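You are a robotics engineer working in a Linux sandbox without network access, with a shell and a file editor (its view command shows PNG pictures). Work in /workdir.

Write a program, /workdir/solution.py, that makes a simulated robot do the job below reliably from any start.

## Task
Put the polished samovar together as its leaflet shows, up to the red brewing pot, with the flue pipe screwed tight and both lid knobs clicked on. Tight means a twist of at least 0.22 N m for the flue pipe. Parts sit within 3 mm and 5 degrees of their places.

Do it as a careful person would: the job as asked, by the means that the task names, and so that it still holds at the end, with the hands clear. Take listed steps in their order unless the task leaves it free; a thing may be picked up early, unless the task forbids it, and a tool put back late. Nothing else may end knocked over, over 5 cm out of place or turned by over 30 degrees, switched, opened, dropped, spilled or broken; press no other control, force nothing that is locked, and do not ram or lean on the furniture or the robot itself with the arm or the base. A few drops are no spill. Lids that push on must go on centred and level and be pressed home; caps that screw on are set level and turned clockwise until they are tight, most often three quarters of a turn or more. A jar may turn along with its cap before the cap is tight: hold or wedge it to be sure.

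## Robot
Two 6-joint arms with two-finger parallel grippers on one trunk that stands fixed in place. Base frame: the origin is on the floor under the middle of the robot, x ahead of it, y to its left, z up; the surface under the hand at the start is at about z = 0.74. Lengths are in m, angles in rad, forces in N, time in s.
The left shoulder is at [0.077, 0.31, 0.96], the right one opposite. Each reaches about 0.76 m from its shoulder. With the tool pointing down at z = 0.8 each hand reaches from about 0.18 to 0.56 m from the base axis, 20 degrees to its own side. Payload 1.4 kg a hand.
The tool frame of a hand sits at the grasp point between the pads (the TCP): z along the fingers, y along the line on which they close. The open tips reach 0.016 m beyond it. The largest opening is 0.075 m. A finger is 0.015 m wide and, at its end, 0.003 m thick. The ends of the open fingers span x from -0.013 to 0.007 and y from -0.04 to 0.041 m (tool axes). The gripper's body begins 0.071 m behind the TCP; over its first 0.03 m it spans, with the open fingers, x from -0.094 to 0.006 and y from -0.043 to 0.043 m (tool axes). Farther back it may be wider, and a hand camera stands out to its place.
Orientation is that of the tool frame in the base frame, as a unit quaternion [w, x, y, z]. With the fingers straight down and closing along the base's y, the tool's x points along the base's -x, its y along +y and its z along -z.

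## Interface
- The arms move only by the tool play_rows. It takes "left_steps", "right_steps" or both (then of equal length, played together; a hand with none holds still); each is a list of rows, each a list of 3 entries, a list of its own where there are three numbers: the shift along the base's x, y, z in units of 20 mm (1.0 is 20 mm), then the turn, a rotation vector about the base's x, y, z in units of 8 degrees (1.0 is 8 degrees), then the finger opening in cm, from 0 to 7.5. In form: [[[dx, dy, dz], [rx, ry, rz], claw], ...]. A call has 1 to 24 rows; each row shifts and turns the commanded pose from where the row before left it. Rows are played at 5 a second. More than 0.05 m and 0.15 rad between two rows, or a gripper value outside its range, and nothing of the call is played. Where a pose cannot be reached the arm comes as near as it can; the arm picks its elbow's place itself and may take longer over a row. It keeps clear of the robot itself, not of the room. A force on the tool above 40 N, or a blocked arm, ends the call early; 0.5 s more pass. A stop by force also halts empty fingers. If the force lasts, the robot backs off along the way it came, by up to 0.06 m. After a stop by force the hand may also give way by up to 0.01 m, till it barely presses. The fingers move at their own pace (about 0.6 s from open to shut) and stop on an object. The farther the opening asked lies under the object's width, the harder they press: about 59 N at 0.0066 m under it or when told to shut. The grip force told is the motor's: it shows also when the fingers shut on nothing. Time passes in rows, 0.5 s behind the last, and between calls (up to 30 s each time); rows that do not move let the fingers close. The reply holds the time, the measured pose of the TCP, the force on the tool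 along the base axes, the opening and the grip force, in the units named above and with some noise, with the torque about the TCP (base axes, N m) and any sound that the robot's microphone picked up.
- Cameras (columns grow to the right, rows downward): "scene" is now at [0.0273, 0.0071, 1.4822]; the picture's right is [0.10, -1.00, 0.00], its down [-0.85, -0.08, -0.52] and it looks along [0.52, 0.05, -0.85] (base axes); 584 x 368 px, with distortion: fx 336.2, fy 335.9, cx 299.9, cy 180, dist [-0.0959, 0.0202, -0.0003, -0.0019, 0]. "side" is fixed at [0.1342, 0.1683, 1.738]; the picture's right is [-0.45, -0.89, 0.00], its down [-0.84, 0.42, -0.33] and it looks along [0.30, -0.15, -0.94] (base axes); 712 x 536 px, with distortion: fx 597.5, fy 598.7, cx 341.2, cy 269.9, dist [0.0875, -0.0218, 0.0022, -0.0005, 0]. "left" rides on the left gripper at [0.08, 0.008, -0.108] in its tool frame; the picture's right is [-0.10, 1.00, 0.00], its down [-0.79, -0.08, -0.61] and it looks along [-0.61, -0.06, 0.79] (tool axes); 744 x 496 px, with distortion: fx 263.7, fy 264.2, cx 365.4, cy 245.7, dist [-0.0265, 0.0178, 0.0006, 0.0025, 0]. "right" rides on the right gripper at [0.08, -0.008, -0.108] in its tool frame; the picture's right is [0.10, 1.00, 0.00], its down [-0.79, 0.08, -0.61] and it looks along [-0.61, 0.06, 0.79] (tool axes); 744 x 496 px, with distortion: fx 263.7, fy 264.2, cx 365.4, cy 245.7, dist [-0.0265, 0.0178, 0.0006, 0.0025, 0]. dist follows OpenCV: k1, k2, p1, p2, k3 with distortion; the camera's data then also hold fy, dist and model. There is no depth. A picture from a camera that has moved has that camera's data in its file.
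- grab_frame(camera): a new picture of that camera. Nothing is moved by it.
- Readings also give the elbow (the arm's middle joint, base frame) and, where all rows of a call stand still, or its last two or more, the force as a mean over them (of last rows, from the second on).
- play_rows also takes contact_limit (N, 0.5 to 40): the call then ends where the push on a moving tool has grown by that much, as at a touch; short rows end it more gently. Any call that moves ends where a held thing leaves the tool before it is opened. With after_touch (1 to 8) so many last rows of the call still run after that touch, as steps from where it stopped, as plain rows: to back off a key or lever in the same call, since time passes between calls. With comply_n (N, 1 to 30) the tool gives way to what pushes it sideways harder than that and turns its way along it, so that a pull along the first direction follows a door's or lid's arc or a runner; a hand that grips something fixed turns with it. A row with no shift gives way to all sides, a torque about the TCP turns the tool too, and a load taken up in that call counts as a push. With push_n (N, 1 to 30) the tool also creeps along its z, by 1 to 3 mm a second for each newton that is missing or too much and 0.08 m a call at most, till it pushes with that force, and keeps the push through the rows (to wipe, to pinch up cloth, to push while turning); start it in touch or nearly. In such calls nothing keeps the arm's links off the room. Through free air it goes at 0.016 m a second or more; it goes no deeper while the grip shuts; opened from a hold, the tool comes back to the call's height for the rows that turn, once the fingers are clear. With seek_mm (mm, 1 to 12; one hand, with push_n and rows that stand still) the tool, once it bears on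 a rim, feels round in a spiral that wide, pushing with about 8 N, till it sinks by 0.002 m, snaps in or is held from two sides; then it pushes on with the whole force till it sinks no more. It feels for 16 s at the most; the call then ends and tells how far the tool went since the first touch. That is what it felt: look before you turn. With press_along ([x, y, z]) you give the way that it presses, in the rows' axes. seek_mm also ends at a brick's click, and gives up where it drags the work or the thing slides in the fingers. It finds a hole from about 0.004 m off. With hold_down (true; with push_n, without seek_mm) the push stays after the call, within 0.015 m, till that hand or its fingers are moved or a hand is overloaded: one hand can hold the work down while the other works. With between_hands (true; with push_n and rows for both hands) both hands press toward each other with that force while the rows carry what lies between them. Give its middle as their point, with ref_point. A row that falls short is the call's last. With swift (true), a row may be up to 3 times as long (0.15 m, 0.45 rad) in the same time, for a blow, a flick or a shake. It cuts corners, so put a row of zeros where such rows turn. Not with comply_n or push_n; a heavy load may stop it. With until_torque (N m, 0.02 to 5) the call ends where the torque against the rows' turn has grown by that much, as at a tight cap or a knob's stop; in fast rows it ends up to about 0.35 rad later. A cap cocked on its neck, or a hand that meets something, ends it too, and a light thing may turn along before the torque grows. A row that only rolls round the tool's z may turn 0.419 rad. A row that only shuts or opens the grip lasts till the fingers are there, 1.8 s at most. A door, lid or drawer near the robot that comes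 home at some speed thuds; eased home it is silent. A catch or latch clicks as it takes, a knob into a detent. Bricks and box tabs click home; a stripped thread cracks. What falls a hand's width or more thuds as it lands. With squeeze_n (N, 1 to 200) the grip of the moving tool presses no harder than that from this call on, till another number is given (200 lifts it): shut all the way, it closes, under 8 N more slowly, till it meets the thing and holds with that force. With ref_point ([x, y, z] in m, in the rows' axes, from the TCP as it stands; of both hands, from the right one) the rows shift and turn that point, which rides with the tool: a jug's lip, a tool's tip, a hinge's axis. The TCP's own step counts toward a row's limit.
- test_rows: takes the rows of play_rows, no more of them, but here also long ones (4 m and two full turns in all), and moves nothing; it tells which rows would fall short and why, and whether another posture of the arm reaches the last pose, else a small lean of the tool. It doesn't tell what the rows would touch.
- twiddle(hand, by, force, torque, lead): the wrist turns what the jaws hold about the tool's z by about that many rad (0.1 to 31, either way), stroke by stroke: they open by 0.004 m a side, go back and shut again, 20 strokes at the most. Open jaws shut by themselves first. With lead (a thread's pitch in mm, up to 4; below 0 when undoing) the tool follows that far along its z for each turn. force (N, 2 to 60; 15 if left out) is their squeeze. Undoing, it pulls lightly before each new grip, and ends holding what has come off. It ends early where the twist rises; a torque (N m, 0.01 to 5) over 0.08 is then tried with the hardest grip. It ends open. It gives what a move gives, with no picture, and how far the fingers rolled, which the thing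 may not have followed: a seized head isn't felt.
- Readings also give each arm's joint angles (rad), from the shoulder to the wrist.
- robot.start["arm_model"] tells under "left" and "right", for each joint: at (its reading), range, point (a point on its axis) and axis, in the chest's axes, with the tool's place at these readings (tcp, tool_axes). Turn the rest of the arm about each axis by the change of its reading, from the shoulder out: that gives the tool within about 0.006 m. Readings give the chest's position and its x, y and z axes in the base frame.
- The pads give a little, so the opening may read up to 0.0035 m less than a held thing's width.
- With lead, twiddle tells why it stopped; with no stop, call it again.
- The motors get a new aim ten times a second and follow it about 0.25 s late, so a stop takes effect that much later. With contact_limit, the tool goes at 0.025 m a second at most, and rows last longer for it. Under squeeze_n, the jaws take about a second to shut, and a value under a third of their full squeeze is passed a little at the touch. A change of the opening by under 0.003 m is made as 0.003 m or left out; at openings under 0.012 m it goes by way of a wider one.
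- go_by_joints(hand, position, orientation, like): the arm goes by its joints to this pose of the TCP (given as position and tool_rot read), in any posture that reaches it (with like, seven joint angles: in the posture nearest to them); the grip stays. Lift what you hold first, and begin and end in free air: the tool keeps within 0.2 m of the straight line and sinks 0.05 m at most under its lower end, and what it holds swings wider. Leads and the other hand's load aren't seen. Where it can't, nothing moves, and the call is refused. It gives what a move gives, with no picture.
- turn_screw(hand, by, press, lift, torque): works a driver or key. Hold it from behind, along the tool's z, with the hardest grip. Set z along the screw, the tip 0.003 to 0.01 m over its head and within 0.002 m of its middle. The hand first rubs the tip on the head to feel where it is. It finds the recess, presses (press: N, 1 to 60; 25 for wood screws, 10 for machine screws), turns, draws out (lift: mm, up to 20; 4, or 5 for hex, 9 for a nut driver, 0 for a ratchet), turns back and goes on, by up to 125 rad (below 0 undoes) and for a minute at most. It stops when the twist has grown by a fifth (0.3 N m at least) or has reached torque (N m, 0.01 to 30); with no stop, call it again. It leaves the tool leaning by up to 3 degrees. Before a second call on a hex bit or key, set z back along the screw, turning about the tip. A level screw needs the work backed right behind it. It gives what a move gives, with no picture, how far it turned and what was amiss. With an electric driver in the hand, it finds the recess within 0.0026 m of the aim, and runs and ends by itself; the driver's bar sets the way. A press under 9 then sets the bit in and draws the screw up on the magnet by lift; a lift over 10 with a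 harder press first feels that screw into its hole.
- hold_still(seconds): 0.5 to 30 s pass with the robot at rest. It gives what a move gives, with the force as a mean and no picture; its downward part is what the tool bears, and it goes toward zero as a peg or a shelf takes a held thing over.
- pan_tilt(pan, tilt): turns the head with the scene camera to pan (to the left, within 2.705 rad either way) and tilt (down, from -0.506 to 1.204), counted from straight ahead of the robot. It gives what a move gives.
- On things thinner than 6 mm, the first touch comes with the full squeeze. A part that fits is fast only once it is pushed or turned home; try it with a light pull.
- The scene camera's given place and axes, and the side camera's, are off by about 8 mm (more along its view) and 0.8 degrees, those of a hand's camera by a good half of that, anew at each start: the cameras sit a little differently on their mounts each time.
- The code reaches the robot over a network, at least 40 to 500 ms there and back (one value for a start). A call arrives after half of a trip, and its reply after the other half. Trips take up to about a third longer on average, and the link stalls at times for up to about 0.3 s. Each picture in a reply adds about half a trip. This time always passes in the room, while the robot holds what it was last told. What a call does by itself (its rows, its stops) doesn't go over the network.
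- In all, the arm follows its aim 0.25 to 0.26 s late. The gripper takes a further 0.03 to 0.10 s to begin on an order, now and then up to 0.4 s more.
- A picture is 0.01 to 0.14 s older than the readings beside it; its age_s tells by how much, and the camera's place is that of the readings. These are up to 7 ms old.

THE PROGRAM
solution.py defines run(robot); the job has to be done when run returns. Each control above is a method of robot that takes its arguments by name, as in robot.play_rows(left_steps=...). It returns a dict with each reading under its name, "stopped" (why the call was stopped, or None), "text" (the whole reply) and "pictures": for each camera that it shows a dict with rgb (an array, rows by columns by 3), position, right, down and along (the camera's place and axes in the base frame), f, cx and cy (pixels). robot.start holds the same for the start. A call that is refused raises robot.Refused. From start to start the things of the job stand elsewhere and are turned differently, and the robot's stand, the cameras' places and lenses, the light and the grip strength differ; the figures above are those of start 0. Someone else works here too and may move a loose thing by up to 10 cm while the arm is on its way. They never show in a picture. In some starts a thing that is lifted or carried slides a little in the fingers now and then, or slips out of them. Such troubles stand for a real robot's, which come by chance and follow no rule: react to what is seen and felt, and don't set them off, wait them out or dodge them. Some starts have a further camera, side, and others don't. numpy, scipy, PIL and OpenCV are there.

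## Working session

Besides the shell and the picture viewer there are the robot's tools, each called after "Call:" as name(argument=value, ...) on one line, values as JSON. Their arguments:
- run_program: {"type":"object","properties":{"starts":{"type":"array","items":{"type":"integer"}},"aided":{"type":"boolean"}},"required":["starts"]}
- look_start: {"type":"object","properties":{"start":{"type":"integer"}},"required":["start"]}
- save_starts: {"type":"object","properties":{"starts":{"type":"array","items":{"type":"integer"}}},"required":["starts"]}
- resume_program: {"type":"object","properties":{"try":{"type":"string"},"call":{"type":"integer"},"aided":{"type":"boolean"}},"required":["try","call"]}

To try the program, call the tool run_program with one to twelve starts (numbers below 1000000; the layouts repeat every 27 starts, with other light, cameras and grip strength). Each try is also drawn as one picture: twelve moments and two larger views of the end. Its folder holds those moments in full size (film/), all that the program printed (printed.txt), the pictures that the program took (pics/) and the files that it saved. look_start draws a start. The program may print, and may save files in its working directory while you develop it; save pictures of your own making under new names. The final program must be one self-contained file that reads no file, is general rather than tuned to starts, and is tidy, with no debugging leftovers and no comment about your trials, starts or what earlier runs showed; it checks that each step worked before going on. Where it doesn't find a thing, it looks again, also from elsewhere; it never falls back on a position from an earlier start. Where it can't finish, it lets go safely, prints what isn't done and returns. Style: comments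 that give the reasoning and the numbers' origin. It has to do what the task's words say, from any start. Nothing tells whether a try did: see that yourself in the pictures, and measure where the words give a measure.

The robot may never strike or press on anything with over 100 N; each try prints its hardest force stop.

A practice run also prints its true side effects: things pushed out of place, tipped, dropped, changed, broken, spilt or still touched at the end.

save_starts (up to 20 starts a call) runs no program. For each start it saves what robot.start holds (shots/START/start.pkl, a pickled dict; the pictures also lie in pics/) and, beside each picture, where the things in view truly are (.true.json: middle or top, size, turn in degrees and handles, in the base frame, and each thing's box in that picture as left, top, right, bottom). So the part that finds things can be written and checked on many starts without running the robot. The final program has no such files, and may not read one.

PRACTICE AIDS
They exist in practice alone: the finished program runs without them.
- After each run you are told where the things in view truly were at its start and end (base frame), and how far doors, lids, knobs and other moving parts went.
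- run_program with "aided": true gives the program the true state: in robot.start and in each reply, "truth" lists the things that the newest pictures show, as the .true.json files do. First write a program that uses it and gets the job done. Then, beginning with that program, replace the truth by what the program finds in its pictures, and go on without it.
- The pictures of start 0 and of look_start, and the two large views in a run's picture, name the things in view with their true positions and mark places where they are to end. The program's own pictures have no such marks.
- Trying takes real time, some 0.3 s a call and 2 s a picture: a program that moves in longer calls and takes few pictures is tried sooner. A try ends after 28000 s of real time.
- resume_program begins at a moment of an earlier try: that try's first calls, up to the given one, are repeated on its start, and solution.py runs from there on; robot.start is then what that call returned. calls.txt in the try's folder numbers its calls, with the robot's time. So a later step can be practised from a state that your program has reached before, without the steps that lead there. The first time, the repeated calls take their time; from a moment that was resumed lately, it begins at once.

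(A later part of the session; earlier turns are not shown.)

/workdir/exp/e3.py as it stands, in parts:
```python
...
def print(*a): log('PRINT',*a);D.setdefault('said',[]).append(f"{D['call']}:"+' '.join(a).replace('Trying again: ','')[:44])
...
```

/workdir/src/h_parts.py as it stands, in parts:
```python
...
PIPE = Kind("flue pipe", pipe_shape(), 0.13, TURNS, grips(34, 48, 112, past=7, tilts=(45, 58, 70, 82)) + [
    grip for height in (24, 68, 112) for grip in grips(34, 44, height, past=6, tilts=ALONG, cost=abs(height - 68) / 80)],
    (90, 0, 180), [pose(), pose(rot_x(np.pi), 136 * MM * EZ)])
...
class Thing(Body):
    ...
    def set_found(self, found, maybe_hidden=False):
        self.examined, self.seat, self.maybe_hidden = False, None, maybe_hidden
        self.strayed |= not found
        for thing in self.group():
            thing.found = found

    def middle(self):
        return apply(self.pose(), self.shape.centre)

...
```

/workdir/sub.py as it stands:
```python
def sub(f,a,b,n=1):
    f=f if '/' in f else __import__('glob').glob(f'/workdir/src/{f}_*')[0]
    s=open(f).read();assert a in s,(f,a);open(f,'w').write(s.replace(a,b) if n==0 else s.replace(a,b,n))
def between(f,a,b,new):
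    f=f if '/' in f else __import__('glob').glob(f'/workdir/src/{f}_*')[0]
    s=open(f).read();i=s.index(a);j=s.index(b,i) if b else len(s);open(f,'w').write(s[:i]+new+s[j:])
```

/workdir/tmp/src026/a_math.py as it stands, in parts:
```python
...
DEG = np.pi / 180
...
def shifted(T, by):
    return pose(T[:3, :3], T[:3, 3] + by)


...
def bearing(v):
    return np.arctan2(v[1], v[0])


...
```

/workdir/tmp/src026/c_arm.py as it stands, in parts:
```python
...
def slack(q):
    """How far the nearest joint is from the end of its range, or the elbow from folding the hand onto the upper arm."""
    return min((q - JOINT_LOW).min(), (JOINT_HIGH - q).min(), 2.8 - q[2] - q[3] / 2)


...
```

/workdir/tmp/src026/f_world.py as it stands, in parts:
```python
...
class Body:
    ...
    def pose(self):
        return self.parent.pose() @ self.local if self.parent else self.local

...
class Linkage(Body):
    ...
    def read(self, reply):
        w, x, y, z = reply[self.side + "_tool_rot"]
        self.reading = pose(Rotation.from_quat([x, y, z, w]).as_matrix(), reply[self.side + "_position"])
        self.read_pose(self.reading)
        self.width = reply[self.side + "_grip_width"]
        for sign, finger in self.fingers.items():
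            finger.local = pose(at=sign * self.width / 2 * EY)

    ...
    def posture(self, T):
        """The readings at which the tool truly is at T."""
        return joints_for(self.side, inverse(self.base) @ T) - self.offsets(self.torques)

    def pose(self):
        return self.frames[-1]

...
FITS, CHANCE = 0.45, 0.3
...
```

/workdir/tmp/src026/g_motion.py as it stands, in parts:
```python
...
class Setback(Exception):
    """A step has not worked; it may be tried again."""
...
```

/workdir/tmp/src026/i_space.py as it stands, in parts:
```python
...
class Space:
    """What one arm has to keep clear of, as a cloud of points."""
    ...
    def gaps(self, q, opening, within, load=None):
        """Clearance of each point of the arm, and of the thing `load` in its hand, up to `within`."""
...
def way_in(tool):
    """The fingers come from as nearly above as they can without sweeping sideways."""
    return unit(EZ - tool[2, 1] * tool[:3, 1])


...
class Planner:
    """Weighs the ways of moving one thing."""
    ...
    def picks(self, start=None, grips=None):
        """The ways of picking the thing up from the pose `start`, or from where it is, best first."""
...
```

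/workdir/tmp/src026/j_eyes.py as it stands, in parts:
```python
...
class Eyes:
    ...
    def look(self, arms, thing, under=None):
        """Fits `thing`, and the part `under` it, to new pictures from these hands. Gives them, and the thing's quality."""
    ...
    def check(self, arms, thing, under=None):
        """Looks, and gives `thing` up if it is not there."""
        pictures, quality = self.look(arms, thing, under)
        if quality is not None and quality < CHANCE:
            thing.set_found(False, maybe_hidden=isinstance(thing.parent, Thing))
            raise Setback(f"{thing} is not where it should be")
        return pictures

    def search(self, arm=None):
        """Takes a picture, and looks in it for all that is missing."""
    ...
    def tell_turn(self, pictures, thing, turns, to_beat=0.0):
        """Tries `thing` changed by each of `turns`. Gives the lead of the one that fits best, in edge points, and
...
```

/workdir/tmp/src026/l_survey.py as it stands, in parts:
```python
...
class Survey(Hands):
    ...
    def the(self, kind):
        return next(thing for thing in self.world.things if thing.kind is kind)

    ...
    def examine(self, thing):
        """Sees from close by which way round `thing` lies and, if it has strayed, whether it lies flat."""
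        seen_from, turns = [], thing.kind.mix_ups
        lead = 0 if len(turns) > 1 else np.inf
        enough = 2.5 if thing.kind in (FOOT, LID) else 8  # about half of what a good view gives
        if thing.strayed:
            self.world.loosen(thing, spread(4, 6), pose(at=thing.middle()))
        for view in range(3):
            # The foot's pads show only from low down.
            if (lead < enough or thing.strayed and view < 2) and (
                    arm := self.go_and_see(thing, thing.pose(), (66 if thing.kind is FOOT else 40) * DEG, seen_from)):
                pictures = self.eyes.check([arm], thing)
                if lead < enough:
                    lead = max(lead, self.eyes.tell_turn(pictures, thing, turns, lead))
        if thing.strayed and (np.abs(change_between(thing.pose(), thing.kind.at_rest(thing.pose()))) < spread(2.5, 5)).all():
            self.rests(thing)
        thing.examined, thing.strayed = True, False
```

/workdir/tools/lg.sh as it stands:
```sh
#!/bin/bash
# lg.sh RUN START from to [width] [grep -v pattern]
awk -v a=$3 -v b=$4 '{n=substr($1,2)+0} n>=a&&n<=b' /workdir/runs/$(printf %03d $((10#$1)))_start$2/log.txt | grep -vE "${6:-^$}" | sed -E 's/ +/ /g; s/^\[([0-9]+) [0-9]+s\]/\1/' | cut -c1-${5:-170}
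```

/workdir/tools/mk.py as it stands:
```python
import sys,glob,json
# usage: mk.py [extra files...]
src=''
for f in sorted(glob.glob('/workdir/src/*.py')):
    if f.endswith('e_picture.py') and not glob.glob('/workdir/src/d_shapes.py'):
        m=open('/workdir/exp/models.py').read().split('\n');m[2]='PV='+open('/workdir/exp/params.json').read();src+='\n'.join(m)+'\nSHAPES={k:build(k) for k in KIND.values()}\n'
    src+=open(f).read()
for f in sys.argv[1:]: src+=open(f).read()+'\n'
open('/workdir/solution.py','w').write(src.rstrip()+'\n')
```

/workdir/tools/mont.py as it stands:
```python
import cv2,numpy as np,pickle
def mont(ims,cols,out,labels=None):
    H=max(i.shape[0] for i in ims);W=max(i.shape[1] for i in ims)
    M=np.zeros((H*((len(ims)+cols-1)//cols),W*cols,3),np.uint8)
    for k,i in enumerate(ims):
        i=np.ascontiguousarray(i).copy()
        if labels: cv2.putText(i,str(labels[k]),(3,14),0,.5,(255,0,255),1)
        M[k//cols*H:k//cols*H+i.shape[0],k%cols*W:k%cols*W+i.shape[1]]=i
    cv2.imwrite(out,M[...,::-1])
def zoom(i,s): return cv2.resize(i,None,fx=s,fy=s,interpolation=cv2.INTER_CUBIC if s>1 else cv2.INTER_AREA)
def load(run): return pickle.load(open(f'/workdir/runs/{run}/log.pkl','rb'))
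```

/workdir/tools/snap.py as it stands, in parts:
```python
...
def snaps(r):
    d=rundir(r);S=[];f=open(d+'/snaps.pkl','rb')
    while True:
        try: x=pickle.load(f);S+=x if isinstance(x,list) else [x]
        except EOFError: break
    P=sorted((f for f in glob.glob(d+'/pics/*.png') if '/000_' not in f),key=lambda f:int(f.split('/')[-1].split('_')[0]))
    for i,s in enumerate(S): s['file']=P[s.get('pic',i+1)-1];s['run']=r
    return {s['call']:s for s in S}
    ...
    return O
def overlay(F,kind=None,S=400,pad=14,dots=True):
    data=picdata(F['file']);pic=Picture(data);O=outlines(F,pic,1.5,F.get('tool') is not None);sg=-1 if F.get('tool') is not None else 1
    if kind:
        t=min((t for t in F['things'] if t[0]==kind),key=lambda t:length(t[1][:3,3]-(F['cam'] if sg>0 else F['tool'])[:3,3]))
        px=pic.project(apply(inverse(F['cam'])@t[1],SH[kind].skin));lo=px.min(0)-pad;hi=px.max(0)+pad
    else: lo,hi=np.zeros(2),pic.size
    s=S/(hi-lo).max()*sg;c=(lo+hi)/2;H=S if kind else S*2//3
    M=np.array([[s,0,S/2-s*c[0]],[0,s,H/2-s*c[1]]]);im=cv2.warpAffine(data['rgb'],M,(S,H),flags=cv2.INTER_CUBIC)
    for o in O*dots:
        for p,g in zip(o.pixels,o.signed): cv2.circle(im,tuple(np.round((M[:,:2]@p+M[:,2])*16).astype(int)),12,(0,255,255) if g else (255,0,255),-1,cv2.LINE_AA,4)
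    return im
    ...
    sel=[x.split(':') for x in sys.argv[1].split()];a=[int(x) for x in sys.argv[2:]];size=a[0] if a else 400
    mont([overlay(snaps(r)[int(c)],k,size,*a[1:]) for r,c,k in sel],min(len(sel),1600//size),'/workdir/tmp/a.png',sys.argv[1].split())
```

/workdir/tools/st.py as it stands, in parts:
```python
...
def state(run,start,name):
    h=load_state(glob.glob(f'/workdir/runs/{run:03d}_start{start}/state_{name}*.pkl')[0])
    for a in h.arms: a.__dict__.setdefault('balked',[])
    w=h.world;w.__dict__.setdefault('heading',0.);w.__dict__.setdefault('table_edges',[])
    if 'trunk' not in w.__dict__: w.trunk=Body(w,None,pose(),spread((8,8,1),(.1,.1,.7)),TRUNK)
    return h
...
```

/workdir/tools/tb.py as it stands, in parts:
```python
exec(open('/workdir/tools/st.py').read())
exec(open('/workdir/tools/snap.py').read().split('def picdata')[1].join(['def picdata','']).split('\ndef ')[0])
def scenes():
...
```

View /workdir/tmp/a.png

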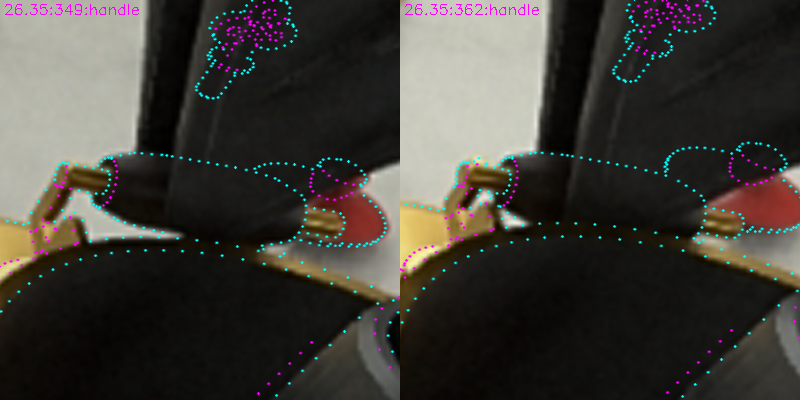

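```bash
cd /workdir && export OMP_NUM_THREADS=1 && python - <<'E'
from sub import *
sub('/workdir/tools/snap.py',"overlay(snaps(r)[int(c)],k,size,*a[1:])","overlay(with_last(r,int(c),k),k,size,*a[1:])")
sub('/workdir/tools/snap.py',"def overlay(","""def with_last(r,c,k):
    S=snaps(r);F=dict(S[c])
    if not any(t[0]==k for t in F['things']): F['things']=F['things']+[t for d in sorted(S) if d<c for t in S[d]['things'] if t[0]==k][-1:]
    return F
def overlay(""")
E
grep -n "snap" exp/dev.py | cut -c1-260; python tools/snap.py "27.23:42:pipe" && ls runs/027_start45/pics | sed -n 1,200p | grep png | tr '\n' ' ' | cut -c1-900
```

```text
4:U=spread(1,1);LOG=open('log.txt','w');D=dict(pic=0,call=0,t=0,truth={},robot=None);SNAPS=open('snaps.pkl','wb')
000_left.png 000_right.png 000_scene.png 000_side.png 005_scene.png 008_left.png 012_right.png 014_right.png 020_left.png 023_left.png 025_left.png 029_left.png 032_left.png 038_right.png 040_right.png 046_left.png 052_right.png 057_left.png 060_left.png 063_left.png 071_left.png 078_left.png 079_right.png 081_left.png 082_right.png 091_left.png 092_right.png 097_left.png 101_scene.png 103_scene.png 105_right.png 109_scene.png 111_scene.png 113_right.png 116_scene.png 118_scene.png 120_right.png 123_scene.png 125_scene.png 127_right.png 130_scene.png 132_scene.png 134_right.png 137_scene.png 139_scene.png 141_right.png 144_scene.png 146_scene.png 148_right.png 153_scene.png 
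```

```bash
cd /workdir && export OMP_NUM_THREADS=1 && python - <<'E'
import cv2,numpy as np
a=cv2.imread('tmp/a.png')[:400,:400];P='runs/027_start45/pics/'
b=cv2.resize(cv2.imread(P+'103_scene.png')[150:310,220:420],(500,400),interpolation=cv2.INTER_CUBIC);c=cv2.resize(cv2.imread(P+'113_right.png'),(600,400),interpolation=cv2.INTER_AREA)
cv2.imwrite('tmp/b.png',np.hstack([a,b,c]))
E
sed -n 1,60p src/e_picture.py
```

```text
# ----------------------------------------------------------------------------
# Pictures, and fitting a shape's edges to them
# ----------------------------------------------------------------------------

# Mean and spread of each finish in (log brightness, yellowness, redness), with the table top as white.
LOOKS, LOOKS_SPREAD = np.array([
    [(-0.3, 0.03, 0.03), (0.45, 0.07, 0.07)],  # room
    [(-0.1, 0, 0), (0.22, 0.02, 0.02)],  # table
    [(-0.35, 0.46, 0.22), (0.5, 0.1, 0.12)],  # brass
    [(-0.6, -0.035, -0.02), (0.42, 0.035, 0.03)],  # steel
    [(-1.15, 0.05, 0.04), (0.45, 0.06, 0.06)],  # tin
    [(-1.25, 0.03, 0.06), (0.35, 0.06, 0.06)],  # black
    [(-0.75, 0.02, 0.68), (0.45, 0.06, 0.25)],  # red
    [(-0.4, 0.2, 0.2), (0.3, 0.04, 0.05)],  # wood
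    [(-1.2, -0.02, 0), (0.4, 0.06, 0.06)],  # hand
    [(0, 0.02, 0.01), (0.25, 0.04, 0.04)],  # white
]).transpose(1, 0, 2)


class Picture:
    def __init__(self, data, camera=None):
        self.camera = camera
        self.rgb = rgb = data["rgb"].astype(np.float32)
        self.size = np.array(rgb.shape[1::-1])
        self.focal = np.array([data["f"], data.get("fy", data["f"])])
        self.middle = np.array([data["cx"], data["cy"]])
        self.dist = np.array(data.get("dist", np.zeros(5)), float)
        axes = np.column_stack([data["right"], data["down"], data["along"]])
        self.told = pose(Rotation.from_matrix(axes).as_matrix(), data["position"])
        r, g, b = np.moveaxis(cv2.GaussianBlur(rgb, (0, 0), 0.55) / self._white(), -1, 0)
        grey = 0.3 * r + 0.59 * g + 0.11 * b
        self.plain = np.dstack([grey, g - b, r - g])
        self.looks = np.dstack([np.log(grey + 0.03), (g - b) / (grey + 0.1), (r - g) / (grey + 0.1)])

    def _white(self):
        """The commonest pale colour where the table should be."""
        pixels = self.grid(8)
        rays = self.rays(pixels) @ self.told[:3, :3].T
        spots = on_level(self.told[:3, 3], rays, TABLE_Z)
        colours = self.rgb[pixels[:, 1], pixels[:, 0]]
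        pale = (colours.min(1) > np.maximum(0.65 * colours.max(1), 70)) & (colours.max(1) < 250)
        table = pale & (np.abs(spots[:, :2] - [0.48, 0.2]) < [0.25, 0.55]).all(1)
        colours = colours[table if table.sum() > 150 else pale if pale.any() else slice(None)]
        level = colours.sum(1)
        return np.median(colours[level >= np.median(level)], 0) + 1

    def likeness(self):
        """An image for each finish, 0 to 1: how well it explains a pixel, against the finish that does so best."""
        def odds(mean, sigma):
            off = np.square(cv2.transform(self.looks, np.column_stack([np.diag(1 / sigma), -mean / sigma])))
            return np.square(np.square(5 / (5 + cv2.transform(off, np.ones((1, 3)))))) / float(sigma.prod())

        images = np.array(list(map(odds, LOOKS, LOOKS_SPREAD)))
        for finish in (BRASS, RED, BLACK):  # the colour of thin parts is blurred with the table's
            images[finish] += 0.4 * odds(LOOKS[[finish, TABLE]].mean(0), LOOKS_SPREAD[[finish, TABLE]].mean(0))
        # Black parts are glossy, and may look like anything dark and grey.
        images[BLACK] = np.max([images[BLACK], images[HAND], images[STEEL] * ramp(self.looks[..., 0], -0.4, -0.8)], 0)
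        return images / images.max(0)
```

View /workdir/tmp/b.png

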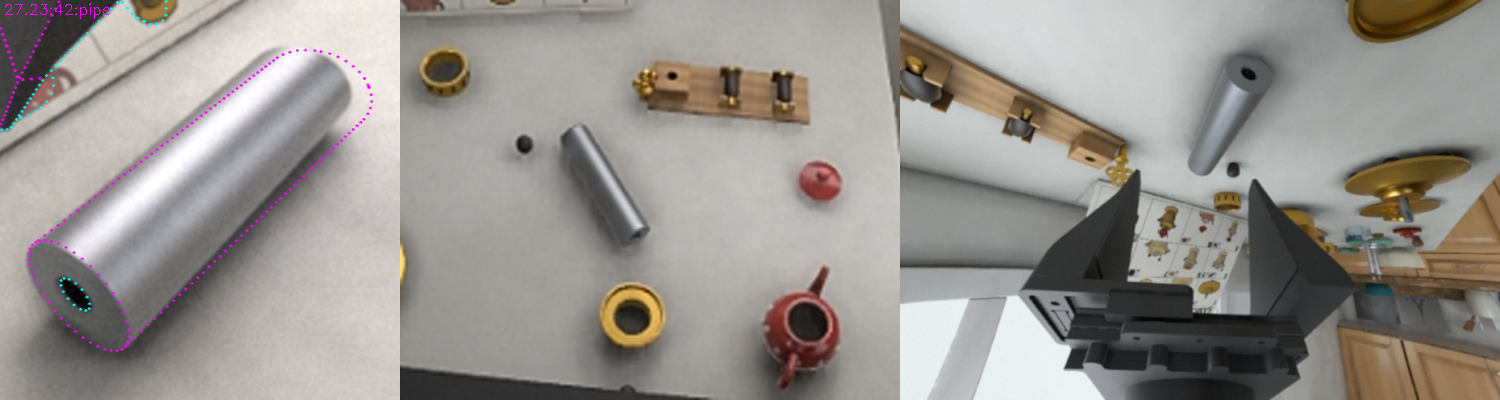

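```bash
cd /workdir && export OMP_NUM_THREADS=1 && python - <<'E'
from sub import *
sub('l','''                pictures = self.eyes.check([arm], thing)
                if lead < enough:
                    lead = max(lead, self.eyes.tell_turn(pictures, thing, turns, lead))
''','''                pictures, quality = self.eyes.look([arm], thing)
                lead = max(lead, own := lead < enough and self.eyes.tell_turn(pictures, thing, turns, lead))
                if not own and quality is not None and quality < CHANCE:
                    thing.set_found(False, maybe_hidden=thing.parent is not None)
                    self.eyes.search(arm)
                    raise Setback(f"{thing} is not where it was seen")
''')
E
python tools/mk.py exp/dev.py exp/e3.py; python - <<'E'
exec(open('/workdir/tools/st.py').read())
for run,s in((27,41),(21,14)):
    h=state(run,s,'3pipe');t=h.the(PIPE);print(t.middle()*1e3,bearing(t.pose()[:,2])/DEG,[(round(p.cost,1),p.arm.side) for p in Planner(t).picks()][:6],len(Planner(t,but=h.world.things).picks()))
    R=[]
    for arm in h.arms:
        sp=Space(arm,[t],other_arm=False);s0=Space(arm,h.world.things,other_arm=False);s1=Space(arm,h.loose,other_arm=False)
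        for gi,g in enumerate(PIPE.grips):
            for k,T in enumerate(t.pose()@g.tools):
                if T[2,2]<0 and abs(T[2,1])<.75:
                    q=arm.posture(T);q2=arm.posture(shifted(T,.04*way_in(T)))
                    if min(slack(q),slack(q2))>-.1: R.append((arm.side[0],gi,k,round(T[2,1],2),round(slack(q),2),round(slack(q2),2),*[round(x.gaps(q,g.opening,.02).min()*1e3,1) for x in(sp,s1,s0)]))
    for r in sorted(R,key=lambda r:-min(r[-3]-2.6,(min(r[4],r[5])-.07)*20))[:7]: print(*r)
E
```

```text
[108.   47.6 757.1] 89.65833225754267 [] 0
l 24 18 0.0 0.06 0.11 -2.7 -2.7 -2.7
l 8 18 0.0 0.23 0.26 -3.0 -3.0 -3.0
l 24 19 -0.26 0.16 0.16 -3.4 -3.4 -3.4
r 3 8 0.5 0.23 0.09 -3.5 -3.5 -3.5
r 34 6 -0.0 0.15 0.18 -3.5 -3.5 -3.5
r 33 5 -0.26 0.21 0.17 -3.6 -3.6 -3.6
l 23 18 0.0 0.23 0.19 -3.7 -3.7 -3.7
[595.  238.6 757.1] 75.95259813209617 [(np.float64(2.2), 'left'), (np.float64(2.3), 'left'), (np.float64(2.3), 'left'), (np.float64(2.4), 'left'), (np.float64(2.5), 'left'), (np.float64(2.6), 'left')] 37
l 19 5 -0.26 0.33 0.33 7.5 7.5 7.5
l 35 5 -0.26 0.45 0.45 7.5 7.5 7.5
l 18 5 -0.26 0.37 0.37 7.4 7.4 7.4
l 34 5 -0.26 0.49 0.49 7.4 7.4 7.4
l 51 5 -0.26 0.52 0.58 7.4 7.4 7.4
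l 50 5 -0.26 0.54 0.6 7.3 7.3 7.3
l 17 5 -0.26 0.42 0.42 7.2 7.2 7.2
```

```bash
cd /workdir && tools/lg.sh 027 44 280 340 200 "way\|TRUNK\|VIEW\|look s"
```

```text
281 opening 24.0 width 32.2 57.7
282 glide l err [1.4 0.7 1.9] z 798.6 [0.4, 0.0, -2.8] 
283 look l crow71 | pipe q35 d0.0,0.0 [416.6 528.2 799. ] t90.2 true [417. 457.] [777. 819.] t90 y0.0
283 way l 2 [ 0.1 0.8 1.6 1.1 -0.7 1. ]
285 VIEW pipe right d 0.40 el 24 apart [65] cpu 0.1
285 way r 2 [ 1.1 0.7 1.7 -0.2 -0.3 1.6]
289 look lr lid79 crow78 lid72 foot72 | pipe q27 d0.0,0.0 [377. 477. 766.] t2.5 true [369. 477.] [740. 879.] t174 y137.0
290 glide l err [ 7.6 7. 20.3] z 765.3 [-0.2, -0.4, 5.8] L
291 glide l err [ 5. 10.2 19.7] z 764.7 [-0.2, -1.3, 6.4] L
292 glide l err [ 3.8 11.9 19.1] z 764.1 [1.5, -1.6, 7.7] L
293 glide l err [ 2.8 13.4 18.7] z 763.7 [1.8, 0.3, 8.5] L
294 glide l err [ 1.9 14.4 18.4] z 763.4 [2.3, -0.4, 8.6] L
295 glide l err [ 1.8 15.3 18.7] z 763.7 [0.4, -0.7, 8.9] L
296 glide l err [ 1.5 16.4 18.6] z 763.6 [3.3, -0.6, 9.4] L
297 glide l err [ 1. 16.7 18.7] z 763.7 [0.1, 0.6, 8.0] L
297 PRINT Trying again: the left hand does not get to its place
298 way r 2 [-1.3 -0.1 1.8 1.2 -0. -0. ]
301 glide l err [ 1.6 -0.9 -1.4] z 822.2 [0.2, -0.1, -2.3] 
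302 look s urn74 hold78 foot79 pot75 lid81 key72 hand59 hand63 cap81 knob83 knob82
302 MOVE pipe left cost 0.8 tilt 47 w 34 from [367.6 484.7] to [360. 475. 740.]
302 way l 3 [ 1. 0.8 1.7 1.1 0.7 -1. ]
304 VIEW pipe right d 0.33 el 24 apart [76] cpu 0.1
304 way r 1 [ 1.2 1. 1.1 0.1 0.2 -1.1]
308 look lr lid71 knob80 lid67 knob82 | pipe q26 d0.0,0.0 [365.8 472.8 763.8] t2.9 true [364. 472.] [738. 880.] t157 y-39.0
309 glide l err [ 11.3 -11. 15.3] z 760.3 [-1.8, -2.5, 7.3] L
310 glide l err [ 8.8 -9.7 15.9] z 760.9 [1.2, -0.6, 2.1] L
311 glide l err [ 9.1 -9.8 14.6] z 759.6 [-0.6, -5.4, 6.6] L
312 glide l err [ 7.8 -8.1 15.4] z 760.4 [2.1, 0.2, 3.4] L
313 glide l err [ 7.6 -9. 14.4] z 759.4 [-0.1, -4.9, 6.2] L
314 glide l err [ 7.7 -9.1 14.5] z 759.5 [1.5, -1.1, 6.0] L
315 glide l err [ 7.9 -9.7 14.6] z 759.6 [1.7, -1.4, 5.1] L
316 glide l err [ 8.1 -9.8 13.8] z 758.8 [-0.3, -5.5, 6.9] L
316 PRINT Trying again: the left hand does not get to its place
317 way r 1 [-1.3 -0.1 1.8 1.2 -0. -0. ]
320 glide l err [-1.2 -2. -4.3] z 814.3 [2.1, 2.9, -4.4] 
321 look s urn74 hold79 foot79 pot75 lid81 key73 crow77 hand56 hand66 cap81 knob83 knob82
321 MOVE pipe left cost 1.1 tilt 47 w 34 from [365.3 468.7] to [365. 425. 740.]
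321 way l 2 [-0.1 0.5 2.2 0.6 -0.8 1.4]
323 VIEW pipe NONE cpu 0.2
324 look l crow74 | pipe q21 d0.0,0.0 [366.6 424.4 757.3] t0.9 true [363. 417.] [735. 869.] t140 y127.0
325 glide l err [2.7 5. 8.9] z 753.9 [-1.9, -1.5, 8.1] L
326 glide l err [2.7 5.3 8.9] z 753.9 [-2.5, -1.7, 8.9] L
327 glide l err [2.8 5.6 8.8] z 753.8 [-1.9, -3.2, 10.4] L
328 glide l err [2.8 6.1 8.8] z 753.8 [-0.3, -3.1, 10.1] L
329 glide l err [3. 6. 8.6] z 753.6 [0.4, -1.5, 9.4] L
330 glide l err [3. 6.2 8.5] z 753.5 [-2.2, -2.0, 11.4] L
331 glide l err [2.9 6.3 8.7] z 753.7 [-1.1, -1.3, 10.8] L
332 glide l err [3.2 6.4 8.7] z 753.7 [0.1, -3.1, 10.4] L
332 PRINT Trying again: the left hand does not get to its place
334 STOPPED stopped in row 7 (left hand): the held thing left the tool; the commanded pose is now the measured one
334 TEXT heard: thud
334 TEXT stopped in row 7 (left hand): the held thing left the tool; the commanded pose is now the measured one
335 PRINT Trying again: stopped in row 7 (left hand): the held thing left the tool; the commanded pose is now the measured one
340 opening 44.0 width 44.0 0.1
```

```bash
cd /workdir && export OMP_NUM_THREADS=1; tools/lg.sh 027 44 0 280 900 | grep "pipe" | grep -v "look s.*pipe[0-9]\|STATE" | sed 's/| FIND [^p][^|]*//g; s/| FIND pot[^|]*//' | cut -c1-210 | head -14; echo; tools/lg.sh 027 41 0 40 900 | grep "pipe\|TRUNK" | sed 's/| FIND [^p][^|]*//g; s/| FIND pot[^|]*//'| cut -c1-200; cat tools/fs.py; python - <<'E'
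import cv2,numpy as np,glob
cv2.imwrite('tmp/b.png',np.hstack([cv2.imread(sorted(glob.glob(f'runs/027_start{s}/pics/*scene.png'))[1]) for s in(41,44)]))
E
```

```text
6 look l urn74 pipe48 foot80 hold77 lid75 pot70 crow72 key75 hand64 hand58 knob82 cap72 knob82
9 look r pot72 hold68 lid76 pipe50 foot73 crow72 urn60 hand59 hand54 key69 cap67 ring75 knob77 knob77
13 look r hold72 pipe47 | lid q73 d0.4,0.1 [414.9 -2.6 739.9] t0.1 true [412. -5.] [740. 766.] t0 y-90.0 | TURN lid lead 0.3 yaw 92
16 look l pipe51 foot78 | lid q76 d0.4,0.3 [414.6 -2.4 739.8] t0.2 true [412. -5.] [740. 766.] t0 y-90.0 | TURN lid lead 6.7 yaw 90
20 VIEW pipe left d 0.22 el 36 apart [] cpu 0.0
24 look l ring72 urn65 | pipe q44 d0.0,0.0 [379.7 110.1 757.5] t90.0 true [337. 161.] [740. 774.] t90 y-53.0 | TURN pipe lead 0.0 yaw 130
24 VIEW pipe right d 0.22 el 36 apart [100] cpu 0.0
28 look r lid77 hold73 | pipe q10 d0.0,0.0 [379.6 110.2 757.5] t90.0 true [319. 112.] [736. 779.] t90 y-86.0
28 PRINT Trying again: the flue pipe is not where it should be
34 look s urn65 hold78 pot75 foot80 lid79 crow79 key74 ring71 hand59 hand67 cap81 knob84 knob81 | FIND pipe [319.9 113.4 757. ]
34 VIEW pipe left d 0.22 el 50 apart [] cpu 0.1
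37 look l foot82 hold76 | pipe q46 d6.1,0.5 [382.4 120.4 753.8] t90.2 true [319. 112.] [736. 779.] t90 y-86.0 | TURN pipe lead 3.9 yaw -175
37 VIEW pipe left d 0.27 el 50 apart [79] cpu 0.1
39 look l crow76 lid70 | pipe q46 d3.7,0.9 [384.4 120.2 756.3] t90.9 true [319. 112.] [736. 779.] t90 y-86.0 | TURN pipe lead 3.8 yaw -176

9 VIEW pipe left d 0.27 el 50 apart [] cpu 0.1
13 look l pot64 crow77 hold81 lid64 cap66 | FIND pipe NO
13 VIEW pipe right d 0.33 el 50 apart [60] cpu 0.1
17 look r hold73 key72 hand66 hand74 | FIND pipe NO
17 VIEW pipe left d 0.40 el 50 apart [79, 101] cpu 0.0
20 look l urn76 foot78 ring74 hold79 lid73 pot71 crow77 key77 knob82 cap78 | FIND pipe [130.4 43.6 757. ]
20 TRUNK [-6.6 -1.1 -0.5 0. -0. 0. ]
27 VIEW pipe right d 0.33 el 36 apart [] cpu 0.5
29 look r pot64 hold73 | pipe q59 d22.6,0.1 [106.8 114.1 757. ] t90.0 true [589. 239.] [740. 774.] t90 y76.0 | TURN pipe lead 0.3 yaw 90
29 VIEW pipe left d 0.27 el 36 apart [79] cpu 0.5
34 look l foot72 lid64 | pipe q36 d0.0,0.0 [106.4 -22. 757. ] t90.0 true [589. 239.] [740. 774.] t90 y76.0 | TURN pipe lead 0.0 yaw 90
34 VIEW pipe left d 0.27 el 36 apart [79, 1] cpu 0.9
36 look l foot72 lid63 | pipe q33 d0.0,0.0 [107.3 -21.7 757. ] t90.0 true [589. 239.] [740. 774.] t90 y76.0 | TURN pipe lead 0.0 yaw 90
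"""Finder test on first scene pictures: fs.py "016" [starts]"""
import sys;sys.path.insert(0,'/workdir/tools')
exec(open('/workdir/tools/off.py').read())
np.set_printoptions(precision=1,suppress=True)
def survey(f,start,verbose=()):
    w=World();pic=Picture(picdata(f));pic.camera=Body(w,None,pic.told,spread((8,8,14),.8))
    for kind in (LEAFLET, LID, FOOT, URN, POT, HOLDER, CROWN, RING, PIPE, CAP, KEY, KNOB, KNOB): Thing(w,kind)
    s=Search(w,pic);truth=lay.full(start%27);out=[]
    for t in w.things:
        if nm(t) in verbose:
            for sc,ps in s.spots(t): print('   spot',nm(t),'%.2f'%sc,ps[0][:3,3]*1e3)
        m=sorted((round(x[0],2) for x in s.finds(t)),reverse=True);s.find(t)
        e=min((length((t.middle()-u['centre'])[:2]) for u in truth if KIND.get(u['name'])==nm(t)),default=0)
        out.append(f"{nm(t)[:4]}{'' if t.found and e<.055 else '!!!'} {','.join(map(str,m[:3]))}")
    q=w.sight([pic],w.trunk)
    print(start,' '.join(o for o in out if '!' in o or verbose),'head %.1f leaf %.1f'%(w.heading/DEG,bearing(w.things[0].pose()[:,0])/DEG),'trunk %.2f'%q,change_between(pose(),w.trunk.pose())/spread(1,1),flush=True);return w,pic,s
if __name__=='__main__':
    for n,f in scene_files(sys.argv[1]).items():
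        if len(sys.argv)<3 or n in eval(sys.argv[2]): survey(f,n,sys.argv[3:])
```

View /workdir/tmp/b.png

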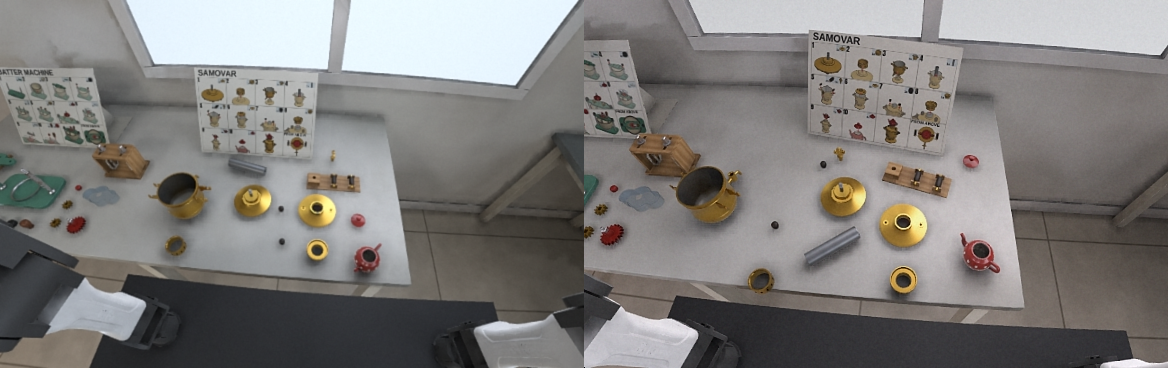

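```bash
cd /workdir && ls && wc -l src/*.py && ls tools exp
```

```text
exp
pics
runs
shots
solution.py
src
start0
sub.py
tmp
tools
   115 src/a_math.py
   216 src/b_solid.py
   108 src/c_arm.py
   107 src/d_shapes.py
   200 src/e_picture.py
   290 src/f_world.py
   138 src/g_motion.py
   144 src/h_parts.py
   256 src/i_space.py
   162 src/j_a_search.py
   135 src/j_eyes.py
   214 src/k_work.py
    79 src/l_survey.py
   347 src/m_job.py
  2511 total
exp:
base.py
dev.py
e1.py
e2.py
e3.py
e4.py
e5.py
e6.py
logbot.py
models.py
params.json

tools:
ba.py
ba2.py
dry.sh
edges.py
fake.py
fall.py
fs.py
lay.py
lg.sh
mk.py
mont.py
off.py
pres.py
pres.sh
pres2.py
rel.py
snap.py
st.py
tb.py
turns.py
vis0.py
yaws.py
```

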